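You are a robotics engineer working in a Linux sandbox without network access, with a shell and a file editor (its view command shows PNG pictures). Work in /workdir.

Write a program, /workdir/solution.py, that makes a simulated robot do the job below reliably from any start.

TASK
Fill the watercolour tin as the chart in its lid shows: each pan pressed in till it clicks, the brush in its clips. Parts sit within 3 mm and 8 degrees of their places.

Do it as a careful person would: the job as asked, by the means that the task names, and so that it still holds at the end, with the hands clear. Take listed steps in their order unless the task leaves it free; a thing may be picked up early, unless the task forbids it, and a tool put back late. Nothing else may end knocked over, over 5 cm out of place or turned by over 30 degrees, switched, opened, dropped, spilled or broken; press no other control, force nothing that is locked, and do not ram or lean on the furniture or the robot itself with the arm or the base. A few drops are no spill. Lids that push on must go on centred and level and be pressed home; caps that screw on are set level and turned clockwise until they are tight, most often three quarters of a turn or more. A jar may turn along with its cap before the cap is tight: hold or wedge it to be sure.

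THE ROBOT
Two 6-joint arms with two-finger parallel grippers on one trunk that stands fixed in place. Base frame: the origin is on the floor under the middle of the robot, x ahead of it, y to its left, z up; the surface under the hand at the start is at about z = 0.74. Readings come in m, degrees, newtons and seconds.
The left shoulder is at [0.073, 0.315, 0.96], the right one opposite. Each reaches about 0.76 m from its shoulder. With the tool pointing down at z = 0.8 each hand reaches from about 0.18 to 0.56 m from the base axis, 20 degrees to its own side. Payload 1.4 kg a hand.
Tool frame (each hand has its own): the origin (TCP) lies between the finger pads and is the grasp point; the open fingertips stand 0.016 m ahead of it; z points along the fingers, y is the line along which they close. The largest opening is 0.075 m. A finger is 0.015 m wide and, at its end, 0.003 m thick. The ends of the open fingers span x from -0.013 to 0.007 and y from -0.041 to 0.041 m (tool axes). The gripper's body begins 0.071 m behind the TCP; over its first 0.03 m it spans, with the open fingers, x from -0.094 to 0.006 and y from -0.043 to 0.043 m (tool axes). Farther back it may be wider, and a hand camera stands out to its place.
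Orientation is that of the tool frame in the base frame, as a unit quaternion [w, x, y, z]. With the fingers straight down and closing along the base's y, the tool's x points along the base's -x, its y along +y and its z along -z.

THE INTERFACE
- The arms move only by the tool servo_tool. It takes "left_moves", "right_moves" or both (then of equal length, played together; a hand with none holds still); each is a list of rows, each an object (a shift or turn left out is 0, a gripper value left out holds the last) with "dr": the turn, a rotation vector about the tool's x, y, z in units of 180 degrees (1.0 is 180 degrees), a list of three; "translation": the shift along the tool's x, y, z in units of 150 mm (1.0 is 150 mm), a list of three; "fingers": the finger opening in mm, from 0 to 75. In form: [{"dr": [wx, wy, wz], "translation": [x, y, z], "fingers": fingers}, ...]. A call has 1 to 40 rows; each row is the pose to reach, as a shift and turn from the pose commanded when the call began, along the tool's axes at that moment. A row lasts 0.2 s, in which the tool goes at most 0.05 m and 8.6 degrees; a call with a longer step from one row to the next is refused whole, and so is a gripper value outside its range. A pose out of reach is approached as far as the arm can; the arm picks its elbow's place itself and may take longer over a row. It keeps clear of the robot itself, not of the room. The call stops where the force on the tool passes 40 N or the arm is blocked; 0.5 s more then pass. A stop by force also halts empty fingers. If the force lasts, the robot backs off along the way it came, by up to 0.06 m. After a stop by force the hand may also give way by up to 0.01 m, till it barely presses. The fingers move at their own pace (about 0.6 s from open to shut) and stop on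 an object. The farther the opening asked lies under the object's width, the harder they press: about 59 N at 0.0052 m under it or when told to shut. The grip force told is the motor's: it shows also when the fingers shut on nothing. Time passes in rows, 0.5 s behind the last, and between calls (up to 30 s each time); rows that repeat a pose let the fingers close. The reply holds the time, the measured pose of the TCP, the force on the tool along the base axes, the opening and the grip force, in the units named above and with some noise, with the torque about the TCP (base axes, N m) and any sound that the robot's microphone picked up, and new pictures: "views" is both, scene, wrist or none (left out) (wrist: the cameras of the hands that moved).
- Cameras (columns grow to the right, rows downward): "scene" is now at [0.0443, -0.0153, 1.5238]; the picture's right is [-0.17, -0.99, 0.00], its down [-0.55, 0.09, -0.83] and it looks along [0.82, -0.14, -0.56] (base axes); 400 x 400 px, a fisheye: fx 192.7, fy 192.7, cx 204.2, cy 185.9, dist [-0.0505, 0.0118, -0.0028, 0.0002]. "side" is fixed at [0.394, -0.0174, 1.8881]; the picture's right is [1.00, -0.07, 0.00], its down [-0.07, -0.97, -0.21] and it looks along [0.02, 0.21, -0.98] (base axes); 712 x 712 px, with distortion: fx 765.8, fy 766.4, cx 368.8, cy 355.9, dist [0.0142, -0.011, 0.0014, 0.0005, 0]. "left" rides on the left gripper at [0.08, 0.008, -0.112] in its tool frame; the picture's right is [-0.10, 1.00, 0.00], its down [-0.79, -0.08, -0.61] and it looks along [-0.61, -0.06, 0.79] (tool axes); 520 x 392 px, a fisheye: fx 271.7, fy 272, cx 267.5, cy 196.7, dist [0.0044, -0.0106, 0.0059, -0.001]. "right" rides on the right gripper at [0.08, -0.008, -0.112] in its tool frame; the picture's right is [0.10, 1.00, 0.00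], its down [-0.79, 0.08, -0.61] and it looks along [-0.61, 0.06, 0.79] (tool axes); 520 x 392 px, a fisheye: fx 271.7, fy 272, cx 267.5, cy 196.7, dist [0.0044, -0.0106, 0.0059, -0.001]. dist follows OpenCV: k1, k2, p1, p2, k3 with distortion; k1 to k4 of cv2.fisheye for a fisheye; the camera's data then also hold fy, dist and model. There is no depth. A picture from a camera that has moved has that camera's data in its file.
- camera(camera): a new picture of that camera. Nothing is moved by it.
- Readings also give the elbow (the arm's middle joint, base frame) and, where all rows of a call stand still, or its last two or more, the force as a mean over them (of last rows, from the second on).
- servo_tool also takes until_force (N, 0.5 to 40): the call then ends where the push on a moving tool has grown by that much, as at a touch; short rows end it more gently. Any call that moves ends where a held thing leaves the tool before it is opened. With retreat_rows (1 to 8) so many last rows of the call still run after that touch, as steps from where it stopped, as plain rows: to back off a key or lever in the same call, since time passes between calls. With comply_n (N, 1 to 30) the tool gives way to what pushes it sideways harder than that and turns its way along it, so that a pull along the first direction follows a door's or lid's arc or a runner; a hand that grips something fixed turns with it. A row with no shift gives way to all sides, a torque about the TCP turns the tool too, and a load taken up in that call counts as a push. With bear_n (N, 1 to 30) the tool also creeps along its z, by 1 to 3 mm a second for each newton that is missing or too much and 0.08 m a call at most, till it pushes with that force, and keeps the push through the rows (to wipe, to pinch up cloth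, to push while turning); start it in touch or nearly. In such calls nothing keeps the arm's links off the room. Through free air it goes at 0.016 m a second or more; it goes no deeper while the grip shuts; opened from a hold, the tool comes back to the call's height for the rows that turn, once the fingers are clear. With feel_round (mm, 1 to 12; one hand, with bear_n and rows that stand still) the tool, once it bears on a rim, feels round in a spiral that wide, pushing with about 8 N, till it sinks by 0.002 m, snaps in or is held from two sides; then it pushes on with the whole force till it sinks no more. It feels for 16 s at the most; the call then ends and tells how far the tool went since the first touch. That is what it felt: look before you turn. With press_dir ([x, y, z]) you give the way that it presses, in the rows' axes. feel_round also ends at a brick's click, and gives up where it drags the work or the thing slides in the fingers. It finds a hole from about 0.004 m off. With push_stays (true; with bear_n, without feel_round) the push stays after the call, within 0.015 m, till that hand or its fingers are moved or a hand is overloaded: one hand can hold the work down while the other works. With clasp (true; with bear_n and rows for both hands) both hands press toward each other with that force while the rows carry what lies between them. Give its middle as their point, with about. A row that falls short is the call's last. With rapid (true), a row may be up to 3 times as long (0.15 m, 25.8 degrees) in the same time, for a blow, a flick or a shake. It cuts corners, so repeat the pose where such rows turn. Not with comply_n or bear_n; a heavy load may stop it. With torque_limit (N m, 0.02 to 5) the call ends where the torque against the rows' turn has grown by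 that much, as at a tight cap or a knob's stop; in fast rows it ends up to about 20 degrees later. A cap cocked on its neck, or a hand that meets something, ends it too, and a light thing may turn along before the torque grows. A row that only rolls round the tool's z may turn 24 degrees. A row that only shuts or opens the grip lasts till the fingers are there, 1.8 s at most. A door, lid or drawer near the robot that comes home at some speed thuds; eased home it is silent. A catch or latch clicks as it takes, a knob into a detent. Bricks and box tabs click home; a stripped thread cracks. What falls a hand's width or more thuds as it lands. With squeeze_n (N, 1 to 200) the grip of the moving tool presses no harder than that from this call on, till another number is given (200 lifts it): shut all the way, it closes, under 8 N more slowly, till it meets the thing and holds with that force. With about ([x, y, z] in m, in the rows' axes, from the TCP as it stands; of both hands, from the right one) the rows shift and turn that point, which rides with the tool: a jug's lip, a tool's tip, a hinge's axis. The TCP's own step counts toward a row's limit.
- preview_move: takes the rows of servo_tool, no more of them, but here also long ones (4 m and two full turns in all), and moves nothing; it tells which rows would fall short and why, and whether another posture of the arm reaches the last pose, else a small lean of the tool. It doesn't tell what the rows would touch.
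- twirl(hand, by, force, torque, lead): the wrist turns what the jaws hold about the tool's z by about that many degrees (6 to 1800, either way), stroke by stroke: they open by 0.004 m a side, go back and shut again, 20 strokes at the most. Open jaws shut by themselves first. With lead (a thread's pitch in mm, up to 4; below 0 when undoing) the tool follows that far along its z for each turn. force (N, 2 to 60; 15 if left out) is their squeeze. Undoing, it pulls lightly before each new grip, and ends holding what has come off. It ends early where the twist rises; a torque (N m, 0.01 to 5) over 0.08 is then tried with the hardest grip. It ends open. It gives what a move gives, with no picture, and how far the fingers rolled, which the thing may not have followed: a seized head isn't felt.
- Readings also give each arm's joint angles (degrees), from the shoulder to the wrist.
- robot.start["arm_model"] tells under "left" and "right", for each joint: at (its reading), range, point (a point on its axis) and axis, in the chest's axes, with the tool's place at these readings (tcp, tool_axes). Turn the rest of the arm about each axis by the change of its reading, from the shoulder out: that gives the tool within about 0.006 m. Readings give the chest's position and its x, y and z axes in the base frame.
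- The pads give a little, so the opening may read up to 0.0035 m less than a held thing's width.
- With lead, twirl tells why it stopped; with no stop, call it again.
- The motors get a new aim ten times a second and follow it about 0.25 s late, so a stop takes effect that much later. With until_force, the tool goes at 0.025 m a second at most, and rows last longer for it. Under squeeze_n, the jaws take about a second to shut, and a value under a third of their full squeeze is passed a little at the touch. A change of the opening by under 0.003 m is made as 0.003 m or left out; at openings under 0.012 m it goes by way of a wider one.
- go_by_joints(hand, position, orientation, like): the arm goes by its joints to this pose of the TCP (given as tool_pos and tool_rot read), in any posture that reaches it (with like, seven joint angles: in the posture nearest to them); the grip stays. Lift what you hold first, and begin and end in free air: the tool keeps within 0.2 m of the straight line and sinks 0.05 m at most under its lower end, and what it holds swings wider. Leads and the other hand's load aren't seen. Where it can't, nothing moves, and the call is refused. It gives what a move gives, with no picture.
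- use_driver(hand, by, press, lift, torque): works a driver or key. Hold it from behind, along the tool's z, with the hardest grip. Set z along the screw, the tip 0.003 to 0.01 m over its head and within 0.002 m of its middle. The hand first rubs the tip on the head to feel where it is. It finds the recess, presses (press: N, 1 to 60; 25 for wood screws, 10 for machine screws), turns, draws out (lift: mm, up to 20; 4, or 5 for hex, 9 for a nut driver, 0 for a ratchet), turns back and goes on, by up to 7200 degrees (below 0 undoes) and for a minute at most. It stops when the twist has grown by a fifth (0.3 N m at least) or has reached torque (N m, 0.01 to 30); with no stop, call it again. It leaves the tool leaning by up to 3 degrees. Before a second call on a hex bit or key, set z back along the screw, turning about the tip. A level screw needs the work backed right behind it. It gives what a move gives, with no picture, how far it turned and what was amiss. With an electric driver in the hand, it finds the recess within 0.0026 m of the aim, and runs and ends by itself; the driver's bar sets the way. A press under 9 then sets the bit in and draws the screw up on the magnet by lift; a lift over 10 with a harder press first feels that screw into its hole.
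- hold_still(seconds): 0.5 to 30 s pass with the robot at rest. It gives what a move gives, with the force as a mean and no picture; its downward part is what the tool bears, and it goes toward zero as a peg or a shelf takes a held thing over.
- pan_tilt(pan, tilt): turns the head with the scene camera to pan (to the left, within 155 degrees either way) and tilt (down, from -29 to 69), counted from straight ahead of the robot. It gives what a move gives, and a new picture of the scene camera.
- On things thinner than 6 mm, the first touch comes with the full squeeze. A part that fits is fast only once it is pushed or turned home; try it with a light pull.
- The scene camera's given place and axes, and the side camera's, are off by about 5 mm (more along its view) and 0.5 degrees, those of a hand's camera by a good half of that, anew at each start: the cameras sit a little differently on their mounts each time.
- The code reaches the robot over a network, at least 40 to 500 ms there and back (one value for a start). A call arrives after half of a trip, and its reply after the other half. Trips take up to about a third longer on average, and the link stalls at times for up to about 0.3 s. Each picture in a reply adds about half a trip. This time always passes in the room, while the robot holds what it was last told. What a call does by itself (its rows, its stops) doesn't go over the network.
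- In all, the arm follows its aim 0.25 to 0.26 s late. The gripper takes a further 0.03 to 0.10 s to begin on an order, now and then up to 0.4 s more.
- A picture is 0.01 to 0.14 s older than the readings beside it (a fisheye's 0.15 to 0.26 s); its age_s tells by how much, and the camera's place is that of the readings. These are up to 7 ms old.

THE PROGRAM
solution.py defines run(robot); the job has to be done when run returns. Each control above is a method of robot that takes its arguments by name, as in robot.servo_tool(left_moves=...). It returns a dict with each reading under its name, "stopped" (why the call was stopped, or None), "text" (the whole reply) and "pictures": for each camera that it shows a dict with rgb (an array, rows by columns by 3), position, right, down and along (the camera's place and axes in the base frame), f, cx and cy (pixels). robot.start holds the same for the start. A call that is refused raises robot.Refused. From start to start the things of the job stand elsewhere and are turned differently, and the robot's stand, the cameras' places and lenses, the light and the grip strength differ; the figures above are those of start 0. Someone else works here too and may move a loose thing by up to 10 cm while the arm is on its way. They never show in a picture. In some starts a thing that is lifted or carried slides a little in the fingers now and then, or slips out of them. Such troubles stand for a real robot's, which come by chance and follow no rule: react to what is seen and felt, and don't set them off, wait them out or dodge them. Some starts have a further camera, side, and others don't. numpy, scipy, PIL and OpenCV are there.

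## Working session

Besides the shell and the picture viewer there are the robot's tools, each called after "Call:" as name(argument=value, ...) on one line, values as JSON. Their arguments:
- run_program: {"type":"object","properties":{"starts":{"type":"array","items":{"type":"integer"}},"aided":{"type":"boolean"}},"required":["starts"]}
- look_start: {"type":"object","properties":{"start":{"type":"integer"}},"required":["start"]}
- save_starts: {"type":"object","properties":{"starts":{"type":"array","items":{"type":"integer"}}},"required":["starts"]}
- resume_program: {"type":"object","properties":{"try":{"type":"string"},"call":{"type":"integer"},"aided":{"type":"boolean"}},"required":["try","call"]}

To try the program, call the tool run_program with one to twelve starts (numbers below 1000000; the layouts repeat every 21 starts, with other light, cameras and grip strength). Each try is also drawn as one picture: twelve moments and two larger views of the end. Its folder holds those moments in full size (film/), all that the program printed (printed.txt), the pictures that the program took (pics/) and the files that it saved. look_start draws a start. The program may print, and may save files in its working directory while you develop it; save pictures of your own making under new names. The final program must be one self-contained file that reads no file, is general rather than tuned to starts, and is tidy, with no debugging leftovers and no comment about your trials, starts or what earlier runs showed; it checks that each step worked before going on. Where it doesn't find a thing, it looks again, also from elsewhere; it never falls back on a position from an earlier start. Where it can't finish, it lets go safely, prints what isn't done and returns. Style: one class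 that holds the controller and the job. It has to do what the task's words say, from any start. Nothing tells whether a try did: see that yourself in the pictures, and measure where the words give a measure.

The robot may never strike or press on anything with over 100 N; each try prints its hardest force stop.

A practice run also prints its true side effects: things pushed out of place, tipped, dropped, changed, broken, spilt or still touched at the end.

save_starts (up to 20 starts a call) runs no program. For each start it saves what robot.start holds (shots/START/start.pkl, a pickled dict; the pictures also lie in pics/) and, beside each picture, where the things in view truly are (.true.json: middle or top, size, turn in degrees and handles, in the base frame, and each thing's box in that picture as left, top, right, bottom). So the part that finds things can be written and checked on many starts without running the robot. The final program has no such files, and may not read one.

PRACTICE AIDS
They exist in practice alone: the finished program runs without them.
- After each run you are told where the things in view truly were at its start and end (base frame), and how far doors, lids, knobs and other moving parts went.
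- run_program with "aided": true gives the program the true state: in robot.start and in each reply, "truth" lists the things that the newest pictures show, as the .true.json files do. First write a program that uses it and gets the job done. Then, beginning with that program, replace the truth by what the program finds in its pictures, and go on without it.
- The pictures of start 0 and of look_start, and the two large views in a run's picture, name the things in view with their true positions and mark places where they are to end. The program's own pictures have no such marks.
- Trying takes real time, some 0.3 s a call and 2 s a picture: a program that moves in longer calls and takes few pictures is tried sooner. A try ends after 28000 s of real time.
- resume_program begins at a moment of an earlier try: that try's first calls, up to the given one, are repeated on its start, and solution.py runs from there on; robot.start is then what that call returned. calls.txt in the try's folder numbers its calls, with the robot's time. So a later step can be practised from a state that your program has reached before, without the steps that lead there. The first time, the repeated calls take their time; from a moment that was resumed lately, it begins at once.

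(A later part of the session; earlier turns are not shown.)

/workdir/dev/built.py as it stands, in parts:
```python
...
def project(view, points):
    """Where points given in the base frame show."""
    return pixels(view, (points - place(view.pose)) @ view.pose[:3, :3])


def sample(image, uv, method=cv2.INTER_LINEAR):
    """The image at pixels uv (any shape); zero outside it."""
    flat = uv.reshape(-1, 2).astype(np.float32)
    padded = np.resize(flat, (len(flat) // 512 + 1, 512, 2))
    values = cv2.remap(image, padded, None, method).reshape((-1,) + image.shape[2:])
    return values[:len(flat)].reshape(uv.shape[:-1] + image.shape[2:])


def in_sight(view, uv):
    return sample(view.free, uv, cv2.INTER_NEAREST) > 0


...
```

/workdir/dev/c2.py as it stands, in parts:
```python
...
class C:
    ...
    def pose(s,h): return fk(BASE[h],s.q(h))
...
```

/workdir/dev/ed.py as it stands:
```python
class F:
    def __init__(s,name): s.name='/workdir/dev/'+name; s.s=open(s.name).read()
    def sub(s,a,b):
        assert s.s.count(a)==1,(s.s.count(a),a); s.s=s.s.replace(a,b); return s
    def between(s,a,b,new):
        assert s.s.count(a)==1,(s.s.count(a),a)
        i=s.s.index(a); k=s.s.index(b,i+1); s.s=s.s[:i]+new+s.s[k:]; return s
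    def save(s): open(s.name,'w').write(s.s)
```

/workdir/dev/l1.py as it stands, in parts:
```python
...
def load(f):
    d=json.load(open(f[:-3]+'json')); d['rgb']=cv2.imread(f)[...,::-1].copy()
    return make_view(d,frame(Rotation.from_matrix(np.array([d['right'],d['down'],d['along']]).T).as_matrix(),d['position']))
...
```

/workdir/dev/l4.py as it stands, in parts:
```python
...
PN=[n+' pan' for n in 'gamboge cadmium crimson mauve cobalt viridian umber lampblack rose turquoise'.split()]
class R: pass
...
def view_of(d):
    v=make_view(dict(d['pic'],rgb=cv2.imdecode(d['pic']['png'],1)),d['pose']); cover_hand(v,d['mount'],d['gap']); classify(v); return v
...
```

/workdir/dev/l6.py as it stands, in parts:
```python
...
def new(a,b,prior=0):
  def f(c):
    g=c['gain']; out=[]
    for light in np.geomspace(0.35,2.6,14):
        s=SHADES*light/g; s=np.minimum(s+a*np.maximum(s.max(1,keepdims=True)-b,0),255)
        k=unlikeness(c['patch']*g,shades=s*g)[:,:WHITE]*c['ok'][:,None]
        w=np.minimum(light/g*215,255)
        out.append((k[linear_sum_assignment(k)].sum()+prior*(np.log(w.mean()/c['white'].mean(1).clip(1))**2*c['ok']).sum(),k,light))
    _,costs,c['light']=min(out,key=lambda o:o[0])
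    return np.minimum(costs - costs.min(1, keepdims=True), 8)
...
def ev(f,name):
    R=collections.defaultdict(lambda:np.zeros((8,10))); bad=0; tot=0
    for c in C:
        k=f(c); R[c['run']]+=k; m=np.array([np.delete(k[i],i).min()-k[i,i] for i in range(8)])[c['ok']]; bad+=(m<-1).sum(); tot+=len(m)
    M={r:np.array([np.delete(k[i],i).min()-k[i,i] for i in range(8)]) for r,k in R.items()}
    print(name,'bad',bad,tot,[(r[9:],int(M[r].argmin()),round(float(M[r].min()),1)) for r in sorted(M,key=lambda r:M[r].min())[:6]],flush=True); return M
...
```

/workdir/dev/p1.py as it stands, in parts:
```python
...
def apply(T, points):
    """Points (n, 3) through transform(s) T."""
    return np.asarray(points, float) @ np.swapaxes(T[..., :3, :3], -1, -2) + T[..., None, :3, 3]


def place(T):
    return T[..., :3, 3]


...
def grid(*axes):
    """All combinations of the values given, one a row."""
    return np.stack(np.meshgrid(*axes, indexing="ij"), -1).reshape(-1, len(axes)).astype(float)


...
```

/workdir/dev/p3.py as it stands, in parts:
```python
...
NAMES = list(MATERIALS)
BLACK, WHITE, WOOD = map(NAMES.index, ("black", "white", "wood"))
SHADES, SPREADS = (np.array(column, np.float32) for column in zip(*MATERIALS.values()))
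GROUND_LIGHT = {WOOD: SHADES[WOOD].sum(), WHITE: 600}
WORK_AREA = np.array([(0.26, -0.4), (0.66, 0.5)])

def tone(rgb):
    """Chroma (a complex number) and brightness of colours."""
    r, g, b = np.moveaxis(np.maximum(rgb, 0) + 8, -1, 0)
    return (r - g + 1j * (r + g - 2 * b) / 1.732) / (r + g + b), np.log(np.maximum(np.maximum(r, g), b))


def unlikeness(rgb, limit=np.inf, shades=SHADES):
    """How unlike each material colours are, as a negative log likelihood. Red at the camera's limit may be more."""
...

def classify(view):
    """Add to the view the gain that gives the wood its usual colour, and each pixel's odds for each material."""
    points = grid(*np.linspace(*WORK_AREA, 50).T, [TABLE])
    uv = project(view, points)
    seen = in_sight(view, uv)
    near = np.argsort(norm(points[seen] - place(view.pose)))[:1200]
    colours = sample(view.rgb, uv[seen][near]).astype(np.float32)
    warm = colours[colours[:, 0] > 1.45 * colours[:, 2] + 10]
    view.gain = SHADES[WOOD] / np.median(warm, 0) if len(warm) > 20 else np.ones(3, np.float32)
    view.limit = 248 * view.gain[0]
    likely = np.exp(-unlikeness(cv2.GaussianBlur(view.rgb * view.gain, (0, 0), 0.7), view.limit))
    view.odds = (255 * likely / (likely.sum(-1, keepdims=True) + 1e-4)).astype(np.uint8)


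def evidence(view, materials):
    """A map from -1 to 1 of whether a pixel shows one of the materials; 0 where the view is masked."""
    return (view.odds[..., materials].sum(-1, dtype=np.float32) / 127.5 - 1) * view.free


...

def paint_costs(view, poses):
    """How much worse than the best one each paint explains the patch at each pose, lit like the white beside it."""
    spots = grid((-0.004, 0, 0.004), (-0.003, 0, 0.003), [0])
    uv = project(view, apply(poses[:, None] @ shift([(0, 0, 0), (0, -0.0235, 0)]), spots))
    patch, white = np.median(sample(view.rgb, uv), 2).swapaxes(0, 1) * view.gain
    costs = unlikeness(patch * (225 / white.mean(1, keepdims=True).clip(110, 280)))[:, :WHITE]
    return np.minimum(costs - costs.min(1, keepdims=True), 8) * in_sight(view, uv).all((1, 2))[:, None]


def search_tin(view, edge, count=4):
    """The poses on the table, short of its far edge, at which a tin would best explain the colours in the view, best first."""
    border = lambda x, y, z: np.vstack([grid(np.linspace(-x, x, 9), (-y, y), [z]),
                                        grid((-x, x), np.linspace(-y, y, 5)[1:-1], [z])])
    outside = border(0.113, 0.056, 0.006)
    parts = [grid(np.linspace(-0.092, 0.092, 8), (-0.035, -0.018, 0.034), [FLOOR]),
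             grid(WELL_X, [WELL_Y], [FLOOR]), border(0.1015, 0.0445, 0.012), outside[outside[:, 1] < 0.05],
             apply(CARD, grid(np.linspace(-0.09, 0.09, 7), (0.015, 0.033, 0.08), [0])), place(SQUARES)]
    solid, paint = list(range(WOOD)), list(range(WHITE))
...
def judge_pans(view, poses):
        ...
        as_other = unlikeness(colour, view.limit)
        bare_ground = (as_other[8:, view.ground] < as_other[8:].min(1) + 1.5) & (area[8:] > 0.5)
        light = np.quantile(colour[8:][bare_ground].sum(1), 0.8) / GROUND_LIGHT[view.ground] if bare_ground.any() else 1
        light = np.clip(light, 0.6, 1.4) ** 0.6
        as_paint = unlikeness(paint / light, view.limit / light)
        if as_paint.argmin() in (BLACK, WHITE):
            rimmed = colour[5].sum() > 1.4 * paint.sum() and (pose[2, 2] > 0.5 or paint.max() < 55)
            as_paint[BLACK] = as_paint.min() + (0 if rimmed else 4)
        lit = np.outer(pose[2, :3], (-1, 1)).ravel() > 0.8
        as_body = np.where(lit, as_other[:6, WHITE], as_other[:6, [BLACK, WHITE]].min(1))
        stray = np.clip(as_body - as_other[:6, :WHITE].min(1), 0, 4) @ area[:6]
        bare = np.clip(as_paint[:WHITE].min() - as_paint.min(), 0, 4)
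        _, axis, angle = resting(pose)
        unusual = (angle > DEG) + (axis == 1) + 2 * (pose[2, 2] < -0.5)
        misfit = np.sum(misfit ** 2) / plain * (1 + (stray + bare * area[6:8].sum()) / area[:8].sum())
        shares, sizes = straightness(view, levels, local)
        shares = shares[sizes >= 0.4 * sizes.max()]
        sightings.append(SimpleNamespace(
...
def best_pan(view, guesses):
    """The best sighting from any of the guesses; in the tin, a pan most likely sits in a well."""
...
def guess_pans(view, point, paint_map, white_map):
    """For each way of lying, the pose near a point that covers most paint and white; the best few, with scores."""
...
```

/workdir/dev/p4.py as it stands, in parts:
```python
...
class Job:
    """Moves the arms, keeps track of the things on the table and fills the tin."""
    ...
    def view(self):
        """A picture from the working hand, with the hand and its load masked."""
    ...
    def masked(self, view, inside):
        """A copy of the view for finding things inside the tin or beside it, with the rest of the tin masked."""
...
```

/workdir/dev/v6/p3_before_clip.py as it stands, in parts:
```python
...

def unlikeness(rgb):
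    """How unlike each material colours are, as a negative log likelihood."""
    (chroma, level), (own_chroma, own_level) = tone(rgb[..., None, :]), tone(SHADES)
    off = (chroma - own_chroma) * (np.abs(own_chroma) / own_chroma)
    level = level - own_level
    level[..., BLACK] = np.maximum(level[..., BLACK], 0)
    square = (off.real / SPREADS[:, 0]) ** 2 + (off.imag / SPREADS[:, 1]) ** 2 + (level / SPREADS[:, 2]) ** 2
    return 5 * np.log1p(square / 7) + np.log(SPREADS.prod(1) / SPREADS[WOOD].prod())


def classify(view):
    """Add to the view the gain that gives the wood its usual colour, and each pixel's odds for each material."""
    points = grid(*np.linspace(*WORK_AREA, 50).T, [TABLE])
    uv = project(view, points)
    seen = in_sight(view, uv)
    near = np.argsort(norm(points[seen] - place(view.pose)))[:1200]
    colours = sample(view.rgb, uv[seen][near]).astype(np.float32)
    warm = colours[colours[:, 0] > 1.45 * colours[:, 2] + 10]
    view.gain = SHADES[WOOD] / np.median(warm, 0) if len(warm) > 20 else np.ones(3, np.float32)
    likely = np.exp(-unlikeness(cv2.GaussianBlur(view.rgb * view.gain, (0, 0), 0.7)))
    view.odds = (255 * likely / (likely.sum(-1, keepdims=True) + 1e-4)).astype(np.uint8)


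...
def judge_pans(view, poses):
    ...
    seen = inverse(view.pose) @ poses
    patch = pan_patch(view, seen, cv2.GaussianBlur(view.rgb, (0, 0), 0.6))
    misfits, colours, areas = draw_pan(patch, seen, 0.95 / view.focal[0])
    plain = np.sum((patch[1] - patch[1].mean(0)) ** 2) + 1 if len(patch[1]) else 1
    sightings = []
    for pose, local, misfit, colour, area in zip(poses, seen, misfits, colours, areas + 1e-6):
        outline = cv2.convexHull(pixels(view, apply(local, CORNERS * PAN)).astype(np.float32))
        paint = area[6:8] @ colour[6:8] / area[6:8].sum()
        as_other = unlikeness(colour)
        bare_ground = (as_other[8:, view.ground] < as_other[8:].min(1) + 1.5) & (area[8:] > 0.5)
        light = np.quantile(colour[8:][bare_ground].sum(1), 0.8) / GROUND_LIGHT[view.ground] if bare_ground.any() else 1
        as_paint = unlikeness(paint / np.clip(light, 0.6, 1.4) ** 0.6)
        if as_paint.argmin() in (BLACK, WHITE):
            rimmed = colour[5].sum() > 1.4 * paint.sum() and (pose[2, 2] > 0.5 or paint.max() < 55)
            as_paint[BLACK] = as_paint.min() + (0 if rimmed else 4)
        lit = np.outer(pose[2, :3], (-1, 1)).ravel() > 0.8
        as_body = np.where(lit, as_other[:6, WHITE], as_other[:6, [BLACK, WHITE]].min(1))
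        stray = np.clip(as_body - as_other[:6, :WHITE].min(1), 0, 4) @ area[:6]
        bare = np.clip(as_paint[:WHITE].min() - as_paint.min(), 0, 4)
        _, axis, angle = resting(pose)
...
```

```bash
cd /workdir/dev; cat > l7.py <<'E'
from l4 import *
import p3
np.set_printoptions(suppress=True,linewidth=250,precision=2)
D=pickle.load(open('l4.pkl','rb')); A,B=[pickle.load(open('l4_%s.pkl'%t,'rb')) for t in sys.argv[1:3]]; ims=[]
for d,a,b in zip(D,A,B):
    for x,y in zip(a[0],b[0]):
        if (x[5] and not y[5]) or (y[5] and y[6]<-2) or (not y[5] and y[2]==1 and '106' in d['run']):
            r=R(); r.start={'chest position':[0,0,.96]}; j=Job(r); j.state=d['state']; j.edge=d['edge']; T=d['T']; k=y[2]
            v=j.masked(view_of(d),False); c=np.array(T[PN[k]]['centre']); u=project(v,c)
            wm=np.clip(evidence(v,[WHITE]),-.6,1); g=guess_pans(v,c,evidence(v,[k]),wm); s=best_pan(v,[p for _,p in g[:3]])
            print(d['run'][9:],d['n'],NAMES[k],x[5],y[5],'guess %.0f'%g[0][0],'alone %.2f str %.2f boxy %.2f mis %.2f shown %.2f'%(s.alone,s.straight,s.boxy,s.misfit,s.shown),s.colour,(place(s.pose)-c)*1e3,'up %.2f'%s.pose[2,2],v.gain)
            row=[cv2.getRectSubPix(np.ascontiguousarray(im),(64,64),tuple(u.tolist())) for im in (v.rgb[...,::-1],(v.odds@(SHADES[:,::-1]/255)).clip(0,255).astype(np.uint8))]
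            ims.append(cv2.resize(np.vstack(row),(160,320),interpolation=cv2.INTER_CUBIC))
cv2.imwrite('m1.png',np.hstack(ims))
E
python l7.py base clip
cat > l6b.py <<'E'
exec(open('l6.py').read().split("ev(old")[0].replace('s.max(1,keepdims=True)-b','s.mean(1,keepdims=True)-b'))
for a,b in ((.5,200),(1,200),(1,250),(1.5,250),(.7,150),(2,280)): M=ev(new(a,b,0),(a,b))
E
python l6b.py
```

```text
106 16 brown True False guess 1 alone 1.00 str 0.88 boxy 0.88 mis 0.06 shown 1.06 [8.   4.09 7.99 8.   8.   8.   0.   8.   8.   8.  ] [0.29 2.48 0.19] up 1.00 [0.95 0.98 0.93]
106 27 orange False False guess -89 alone 0.94 str 0.34 boxy 0.33 mis 0.20 shown 1.07 [0. 0. 0. 0. 0. 0. 0. 0. 0. 0.] [  5.97 -19.43 -16.4 ] up 0.00 [0.96 0.96 0.92]
106 29 orange False False guess -34 alone 0.95 str 0.40 boxy 0.33 mis 0.21 shown 1.06 [0. 0. 0. 0. 0. 0. 0. 0. 0. 0.] [ -3.87 -15.87 -12.78] up -0.30 [0.84 0.84 0.79]
15 16 orange False True guess 72 alone 0.91 str 0.82 boxy 0.76 mis 0.06 shown 1.07 [0. 0. 0. 0. 0. 0. 0. 0. 0. 0.] [ 17.17  -5.17 -19.13] up -0.00 [1.05 1.06 1.09]
66 59 orange True False guess 32 alone 1.00 str 0.79 boxy 0.79 mis 0.05 shown 1.05 [7.31 0.   6.9  8.   8.   8.   1.91 7.71 8.   8.  ] [0.91 4.16 6.85] up 1.00 [0.96 1.01 1.01]
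9 48 yellow True False guess -2 alone 1.00 str 0.84 boxy 0.69 mis 0.04 shown 1.05 [0.   7.51 8.   8.   5.67 7.78 8.   5.4  8.   8.  ] [1.92 1.4  0.31] up 1.00 [0.84 0.86 0.84]
(0.5, 200) bad 27 1932 [('106', 0, -21.8), ('238', 0, -8.5), ('58', 0, 5.4), ('258', 1, 13.6), ('67', 6, 14.3), ('227', 1, 16.2)]
(1, 200) bad 14 1932 [('106', 0, -16.6), ('238', 0, -5.3), ('67', 6, 14.3), ('58', 0, 14.9), ('227', 1, 16.2), ('1003', 1, 17.6)]
(1, 250) bad 20 1932 [('106', 0, -18.1), ('238', 0, -5.4), ('58', 0, 10.3), ('258', 1, 13.8), ('67', 6, 14.3), ('227', 1, 16.2)]
(1.5, 250) bad 17 1932 [('106', 0, -14.1), ('238', 0, -2.9), ('58', 0, 11.7), ('258', 1, 13.6), ('67', 6, 14.3), ('227', 1, 16.2)]
(0.7, 150) bad 20 1932 [('106', 0, -16.0), ('238', 0, 0.0), ('258', 1, 6.5), ('58', 0, 11.5), ('67', 6, 14.3), ('1003', 1, 14.7)]
(2, 280) bad 20 1932 [('106', 0, -16.0), ('238', 0, 0.3), ('58', 0, 5.6), ('67', 6, 14.3), ('227', 1, 16.2), ('18', 1, 18.4)]
```

View /workdir/dev/m1.png

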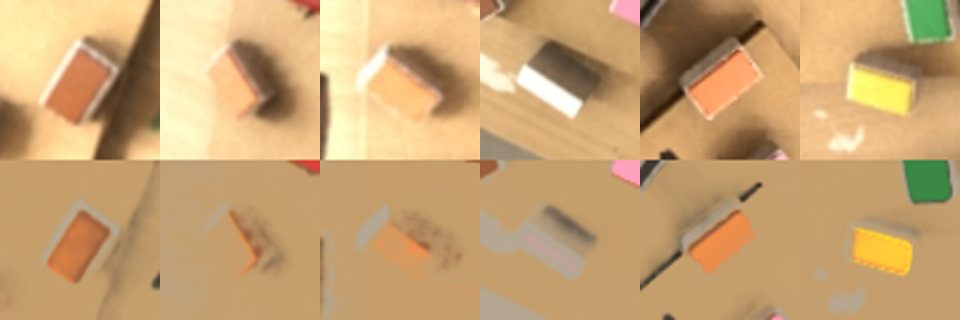

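```bash
cd /workdir/dev; cp v6/p3_before_clip.py p3.py; python - <<'E'
from ed import F
f=F('p3.py')
f.between('def unlikeness(rgb):','def classify(view):','''def unlikeness(rgb, shades):
    """How unlike each material, of the shades given, colours are, as a negative log likelihood."""
    (chroma, level), (own_chroma, own_level) = tone(rgb[..., None, :]), tone(shades)
    off, level = (chroma - own_chroma) * np.exp(-1j * np.angle(own_chroma)), level - own_level
    level[..., BLACK] = np.maximum(level[..., BLACK], 0)
    square = (off.real / SPREADS[:, 0]) ** 2 + (off.imag / SPREADS[:, 1]) ** 2 + (level / SPREADS[:, 2]) ** 2
    return 5 * np.log1p(square / 7) + np.log(SPREADS.prod(1) / SPREADS[WOOD].prod())


def lit(view, light=1.0):
    """The materials' shades in a view under this much light: bright ones bleach, and none exceeds the camera's range."""
    shades = SHADES * np.float32(light)
    return np.minimum(shades + SPILL[0] * np.maximum(shades[:, :2].mean(1, keepdims=True) - SPILL[1], 0), 255 * view.gain)


''')
f.sub('''    likely = np.exp(-unlikeness(cv2.GaussianBlur(view.rgb * view.gain, (0, 0), 0.7)))''','''    likely = np.exp(-unlikeness(cv2.GaussianBlur(view.rgb * view.gain, (0, 0), 0.7), lit(view)))''')
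f.sub('as_other = unlikeness(colour)','as_other = unlikeness(colour, lit(view))')
f.sub('''as_paint = unlikeness(paint / np.clip(light, 0.6, 1.4) ** 0.6)''','''as_paint = unlikeness(paint, lit(view, np.clip(light, 0.6, 1.4) ** 0.6))''')
f.sub('''        lit = np.outer(pose[2, :3], (-1, 1)).ravel() > 0.8
        as_body = np.where(lit,''','''        upper = np.outer(pose[2, :3], (-1, 1)).ravel() > 0.8
        as_body = np.where(upper,''')
f.sub('WORK_AREA = np','SPILL = [0.9, 243]\nWORK_AREA = np')
f.save()
E
cat > l6b.py <<'E'
exec(open('l6.py').read().split("ev(old")[0])
import p3
def f(c):
    v=SimpleNamespace(gain=c['gain']); out=[]
    for light in np.geomspace(0.35,3,16):
        k=unlikeness(c['patch']*v.gain,lit(v,light))[:,:WHITE]*c['ok'][:,None]
        out.append((k[linear_sum_assignment(k)].sum(),k,light))
    _,costs,c['light']=min(out,key=lambda o:o[0])
    return np.minimum(costs - costs.min(1, keepdims=True), 8)
for ab in ((.5,243),(.7,243),(.9,243),(1.2,243),(.7,200),(1.5,260)): p3.SPILL[:]=ab; M=ev(f,ab)
p3.SPILL[:]=.9,243
for c in C:
    if c['run'][9:] in('106','238') and c['ok'][0]:
        k=f(c); print(c['run'][9:],'%.2f'%c['light'],c['patch'][[0,1,5]].ravel().astype(int),(lit(SimpleNamespace(gain=c['gain']),c['light'])/c['gain'])[[0,1,5,8]].ravel().astype(int),k[0,[0,1,8]],k[1,[0,1,8]])
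E
python l6b.py
```

```text
(0.5, 243) bad 15 1932 [('106', 0, -12.8), ('238', 0, -4.8), ('58', 0, 9.1), ('67', 6, 14.8), ('1003', 1, 17.3), ('49', 1, 17.4)]
(0.7, 243) bad 10 1932 [('106', 0, -7.1), ('238', 0, -4.7), ('67', 6, 14.8), ('58', 0, 17.0), ('9', 6, 17.6), ('1003', 1, 18.4)]
(0.9, 243) bad 13 1932 [('106', 0, -5.1), ('238', 0, -1.0), ('58', 0, 9.5), ('67', 6, 14.8), ('1003', 1, 17.6), ('9', 6, 17.6)]
(1.2, 243) bad 13 1932 [('106', 0, -4.9), ('238', 0, 5.5), ('58', 0, 9.4), ('67', 6, 14.8), ('9', 6, 17.6), ('18', 1, 18.5)]
(0.7, 200) bad 10 1932 [('106', 0, -6.5), ('238', 0, 3.0), ('67', 6, 13.9), ('227', 1, 15.6), ('58', 0, 17.3), ('9', 6, 17.6)]
(1.5, 260) bad 12 1932 [('106', 0, -5.6), ('238', 0, 5.4), ('1003', 1, 14.3), ('67', 6, 14.8), ('49', 1, 16.4), ('9', 6, 17.6)]
106 1.69 [254 254 254 255 255 204 103 254 141] [255 255 255 255 255 230 106 236 127 255 255 255] [1.2 0.6 0. ] [3.4 0.  3.6]
106 1.47 [254 254 254 255 255 207 121 254 152] [255 255 226 255 255 199 104 239 130 255 255 254] [1.3 1.2 0. ] [0. 0. 0.]
106 1.69 [254 254 234 254 240 183 101 241 133] [254 254 239 254 254 214  98 223 118 254 254 255] [0.7 0.  0.2] [1.3 0.  4.3]
106 1.47 [254 255 244 255 248 190  98 242 130] [255 255 245 255 255 216 110 254 141 255 255 254] [1.  0.4 0. ] [1.1 0.  2.9]
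106 1.47 [247 251 227 248 231 176 104 205 122] [255 255 194 255 255 171  91 208 112 255 255 255] [0.9 0.9 0. ] [0.5 0.  3.5]
106 1.10 [255 255 208 255 203 143  72 180  91] [255 255 100 255 194 106  78 180  97 255 214 255] [0.  1.1 4.5] [6.6 0.  8. ]
106 1.69 [254 254 254 255 255 205 109 254 146] [255 255 255 255 255 252 115 255 139 255 255 255] [1.2 0.3 0. ] [0.9 0.  1.6]
106 1.47 [254 254 250 255 254 201 106 254 143] [255 255 225 255 255 198 104 239 130 255 255 255] [1.3 1.1 0. ] [1.  0.  2.5]
106 1.69 [240 244 226 242 231 182 103 235 133] [255 255 255 255 255 233 105 238 128 255 255 255] [0.9 0.1 0. ] [1.5 0.  2.5]
106 1.47 [255 255 255 255 255 212 120 255 155] [255 255 240 255 255 211 110 253 138 255 255 255] [1.2 0.8 0. ] [1.  0.  1.7]
238 1.69 [246 249 215 244 218 168 100 208 115] [255 254 225 255 254 202 100 223 111 255 254 254] [0.6 0.  2.1] [1.6 0.  2.1]
238 1.47 [255 255 234 255 239 184 115 231 131] [255 255 186 255 255 163  95 210 107 255 255 255] [0.3 0.6 0. ] [0.5 0.  5.5]
238 1.27 [253 254 209 254 218 163  99 219 118] [255 255 130 255 204 111  80 179  93 255 240 255] [0.  1.6 2.2] [3.3 0.  8. ]
238 1.47 [242 240 139 240 160  98  76  69  61] [255 255 183 255 255 160  91 204 105 255 255 255] [1.1 0.  8. ] [8. 8. 8.]
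238 1.47 [255 254 214 255 226 170 100 220 116] [254 255 158 254 240 139  86 184  91 254 255 255] [0.  0.6 1.3] [1.4 0.  4.8]
238 1.47 [254 254 235 255 247 184 114 246 133] [255 255 184 255 255 162  97 213 106 255 255 255] [1.1 1.4 0. ] [0.7 0.  5.8]
238 1.69 [253 254 211 254 221 168 101 214 117] [255 255 230 255 255 206 104 227 114 255 255 255] [1.2 0.  3.7] [2.6 0.2 1.5]
238 1.69 [254 254 220 255 232 176 108 224 122] [255 255 228 255 255 204 104 228 112 255 255 254] [0.8 0.  1.9] [2.8 0.  2.4]
```

```bash
cd /workdir/dev; python - <<'E'
from ed import F
f=F('p3.py')
f.between('def paint_costs(view, poses):','def search_tin(','''def paint_costs(view, poses):
    """How much worse than the best one each paint explains the patch at each pose, in the light that suits them best."""
    uv = project(view, apply(poses, grid((-0.004, 0, 0.004), (-0.003, 0, 0.003), [0])))
    patches, shown = np.median(sample(view.rgb, uv), 1) * view.gain, in_sight(view, uv).all(1, keepdims=True)
    options = [(unlikeness(patches, lit(view, light)) - VAGUENESS)[:, :WHITE] * shown for light in np.geomspace(0.35, 3, 16)]
    costs = min(options, key=lambda costs: costs[linear_sum_assignment(costs)].sum())
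    return np.minimum(costs - costs.min(1, keepdims=True), 8)


''')
f.sub('+ np.log(SPREADS.prod(1) / SPREADS[WOOD].prod())','+ VAGUENESS')
f.sub('SPILL = [0.9, 243]\n','VAGUENESS = np.log(SPREADS.prod(1) / SPREADS[WOOD].prod())\n')
f.sub('shades + SPILL[0] * np.maximum(shades[:, :2].mean(1, keepdims=True) - SPILL[1], 0)','shades + np.maximum(shades[:, :2].mean(1, keepdims=True) - 243, 0)')
f.save()
E
cat > l6b.py <<'E'
exec(open('l6.py').read().split("ev(old")[0])
def f(c):
    v=SimpleNamespace(gain=c['gain'])
    options=[(unlikeness(c['patch']*v.gain,lit(v,light))-VAGUENESS)[:,:WHITE]*c['ok'][:,None] for light in np.geomspace(0.35,3,16)]
    costs = min(options, key=lambda costs: costs[linear_sum_assignment(costs)].sum())
    return np.minimum(costs - costs.min(1, keepdims=True), 8)
M=ev(f,'')
for r in M:
    k=sum(f(c) for c in C if c['run']==r)
    if r[9:] in ('106','238','58','258'): print(r,linear_sum_assignment(k)[1],k[0],k[1])
E
python l6b.py; export OPENBLAS_NUM_THREADS=1; python l4.py clip; python l7.py base clip
```

```text
 bad 6 1932 [('106', 0, 5.3), ('19', 6, 12.7), ('238', 0, 13.0), ('67', 6, 13.5), ('9', 6, 15.3), ('55', 6, 18.0)]
034_start58 [0 1 2 3 4 5 6 7] [ 0.  24.1 38.  37.8 33.6 28.4 45.4 33.6 27.5 35.8] [18.1  0.  39.3 46.4 37.3 37.  40.4 29.  46.1 46.4]
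042_start106 [0 1 2 3 4 5 6 7] [ 0.9  6.1 42.7 46.1 35.3 37.4 63.6 36.2  7.2 44.2] [14.   4.6 64.8 92.1 57.9 67.6 80.5 44.1 49.9 88.8]
042_start238 [0 1 2 3 4 5 6 7] [ 3.6 16.5 46.4 44.7 39.3 30.8 62.3 37.8 23.7 39.9] [18.2  2.9 45.6 59.6 46.5 42.6 51.4 33.4 49.4 56.1]
042_start258 [0 1 2 3 4 5 6 7] [ 0.  53.1 71.3 70.  62.8 59.9 72.  61.6 69.9 70.4] [60.8  0.9 57.5 76.1 68.  71.4 30.6 52.1 73.7 73.5]
215s false 6, coloured 3 ['66:63bla', '25:52bla', '25:60bla']
0 130 found 286/316 badtilt 13 wrong [] yel 32/32 7.7 ora 15/15 4.1 bro 12/13 5.0 bla 33/33 6.9 pin 13/13 7.0
130 175 found 173/185 badtilt 5 wrong [('58', 20, 'ora', -4.6)] yel 5/5 7.7 ora 19/30 2.5 bro 33/34 4.7 bla 4/4 6.2 pin 43/43 6.7
175 200 found 31/33 badtilt 1 wrong [('58', 16, 'ora', -8.0)] yel 1/1 7.7 ora 3/3 -0.2 bro 9/11 4.6 bla 3/3 5.9 pin 7/7 5.8
200 256 found 12/14 badtilt 0 wrong [] ora 0/2 0.0 bro 2/2 4.6 pin 4/4 4.8
106 27 orange False False guess -32 alone 0.50 str 0.24 boxy 0.22 mis 0.12 shown 1.06 [0. 0. 0. 0. 0. 0. 0. 0. 0. 0.] [-3.5  -6.88 -1.16] up 0.30 [0.96 0.96 0.92]
106 29 orange False False guess -25 alone 0.89 str 0.16 boxy 0.16 mis 0.28 shown 1.02 [0. 0. 0. 0. 0. 0. 0. 0. 0. 0.] [ -2.63 -16.93  -3.57] up 0.00 [0.84 0.84 0.79]
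58 16 orange True True guess 7 alone 0.95 str 0.92 boxy 0.92 mis 0.07 shown 1.05 [8. 8. 6. 8. 8. 8. 0. 8. 8. 8.] [  9.52  -4.57 -10.95] up 0.81 [0.8  0.84 0.84]
58 20 orange True True guess 13 alone 0.56 str 0.29 boxy 0.23 mis 0.20 shown 1.07 [3.21 2.1  2.68 3.21 3.21 3.21 0.   3.21 3.21 3.21] [ 19.26  -8.26 -10.62] up 0.00 [0.89 0.94 0.95]
```

```bash
cd /workdir/dev; python - <<'E'
from ed import F
f=F('p3.py')
f.sub('''def classify(view):''','''def material_costs(view, rgb, light=1.0):
    """How unlike each material colours in a view are, allowing for overexposure."""
    costs, full = unlikeness(rgb, SHADES * np.float32(light)), rgb[..., 0] > 240 * view.gain[0]
    costs[full] = np.minimum(costs[full], unlikeness(rgb[full], lit(view, light)))
    return costs


def classify(view):''')
f.sub('unlikeness(cv2.GaussianBlur(view.rgb * view.gain, (0, 0), 0.7), lit(view))','material_costs(view, cv2.GaussianBlur(view.rgb * view.gain, (0, 0), 0.7))')
f.sub('unlikeness(colour, lit(view))','material_costs(view, colour)')
f.sub('''        as_paint = unlikeness(paint, lit(view, np.clip(light, 0.6, 1.4) ** 0.6))''','''        lights = np.clip(light, 0.6, 1.4) ** 0.6 * np.array([1] if pose[2, 2] > 0.97 else [0.8, 1.1])
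        as_paint = np.min([material_costs(view, paint[None], light)[0] for light in lights], 0)''')
f.save()
E
export OPENBLAS_NUM_THREADS=1; python l4.py clip; python l7.py base clip
```

```text
185s false 5, coloured 1 ['66:63bla']
0 130 found 286/316 badtilt 13 wrong [] yel 32/32 7.7 ora 15/15 4.1 bro 12/13 5.0 bla 33/33 6.7 pin 13/13 7.0
130 175 found 174/185 badtilt 5 wrong [('15', 16, 'ora', -5.4), ('15', 20, 'ora', -5.7), ('15', 24, 'ora', -5.6)] yel 5/5 7.7 ora 20/30 1.9 bro 33/34 4.7 bla 4/4 5.9 pin 43/43 6.3
175 200 found 31/33 badtilt 1 wrong [] yel 1/1 7.7 ora 3/3 2.6 bro 9/11 4.2 bla 3/3 6.0 pin 7/7 5.8
200 256 found 12/14 badtilt 0 wrong [] ora 0/2 0.0 bro 2/2 4.1 pin 4/4 4.8
106 27 orange False False guess -32 alone 0.51 str 0.39 boxy 0.36 mis 0.12 shown 1.08 [0. 0. 0. 0. 0. 0. 0. 0. 0. 0.] [-7.1  -0.66  6.9 ] up -0.20 [0.96 0.96 0.92]
106 29 orange False False guess -26 alone 0.89 str 0.16 boxy 0.16 mis 0.33 shown 1.02 [0. 0. 0. 0. 0. 0. 0. 0. 0. 0.] [ -2.63 -16.93  -3.57] up 0.00 [0.84 0.84 0.79]
15 16 orange False True guess 92 alone 0.91 str 0.85 boxy 0.80 mis 0.04 shown 1.05 [4.76 5.27 5.7  7.31 5.61 6.03 1.76 0.   6.49 6.42] [-2.59  0.78  1.31] up 0.00 [1.05 1.06 1.09]
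15 20 orange True True guess 96 alone 0.91 str 0.85 boxy 0.81 mis 0.04 shown 1.05 [4.96 5.65 6.03 7.49 5.81 6.24 2.12 0.   6.87 6.7 ] [ 2.27  0.47 -2.62] up 0.00 [1.11 1.13 1.15]
15 24 orange True True guess 102 alone 1.00 str 0.80 boxy 0.70 mis 0.03 shown 1.07 [0. 0. 0. 0. 0. 0. 0. 0. 0. 0.] [ 4.69  1.14 -6.72] up -0.00 [1.05 1.07 1.1 ]
```

```bash
cd /workdir/dev; python - <<'E'
from ed import F
f=F('p3.py')
f.sub('np.array([1] if pose[2, 2] > 0.97 else [0.8, 1.1])','np.array([0.8, 1.1] if 0.6 < pose[2, 2] < 0.97 else [1])')
f.save()
E
export OPENBLAS_NUM_THREADS=1; python l4.py clip; cp wrapper.py ../solution.py; grep -n "unlikeness" p*.py | grep -v -E "_v[0-9]|_old"| cut -c1-120
```

```text
170s false 7, coloured 4 ['66:63bla', '66:65yel', '25:52bla', '25:60bla']
0 130 found 286/316 badtilt 13 wrong [] yel 32/32 7.7 ora 15/15 4.1 bro 12/13 5.0 bla 33/33 6.7 pin 13/13 7.0
130 175 found 173/185 badtilt 5 wrong [] yel 5/5 7.7 ora 19/30 2.8 bro 33/34 4.7 bla 4/4 5.9 pin 43/43 6.3
175 200 found 31/33 badtilt 1 wrong [] yel 1/1 7.7 ora 3/3 2.6 bro 9/11 4.2 bla 3/3 6.0 pin 7/7 5.8
200 256 found 12/14 badtilt 0 wrong [] ora 0/2 0.0 bro 2/2 4.1 pin 4/4 4.8
p3.py:35:def unlikeness(rgb, shades):
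p3.py:52:    costs, full = unlikeness(rgb, SHADES * np.float32(light)), rgb[..., 0] > 240 * view.gain[0]
p3.py:53:    costs[full] = np.minimum(costs[full], unlikeness(rgb[full], lit(view, light)))
p3.py:94:    options = [(unlikeness(patches, lit(view, light)) - VAGUENESS)[:, :WHITE] * shown for light in np.geomspace
```

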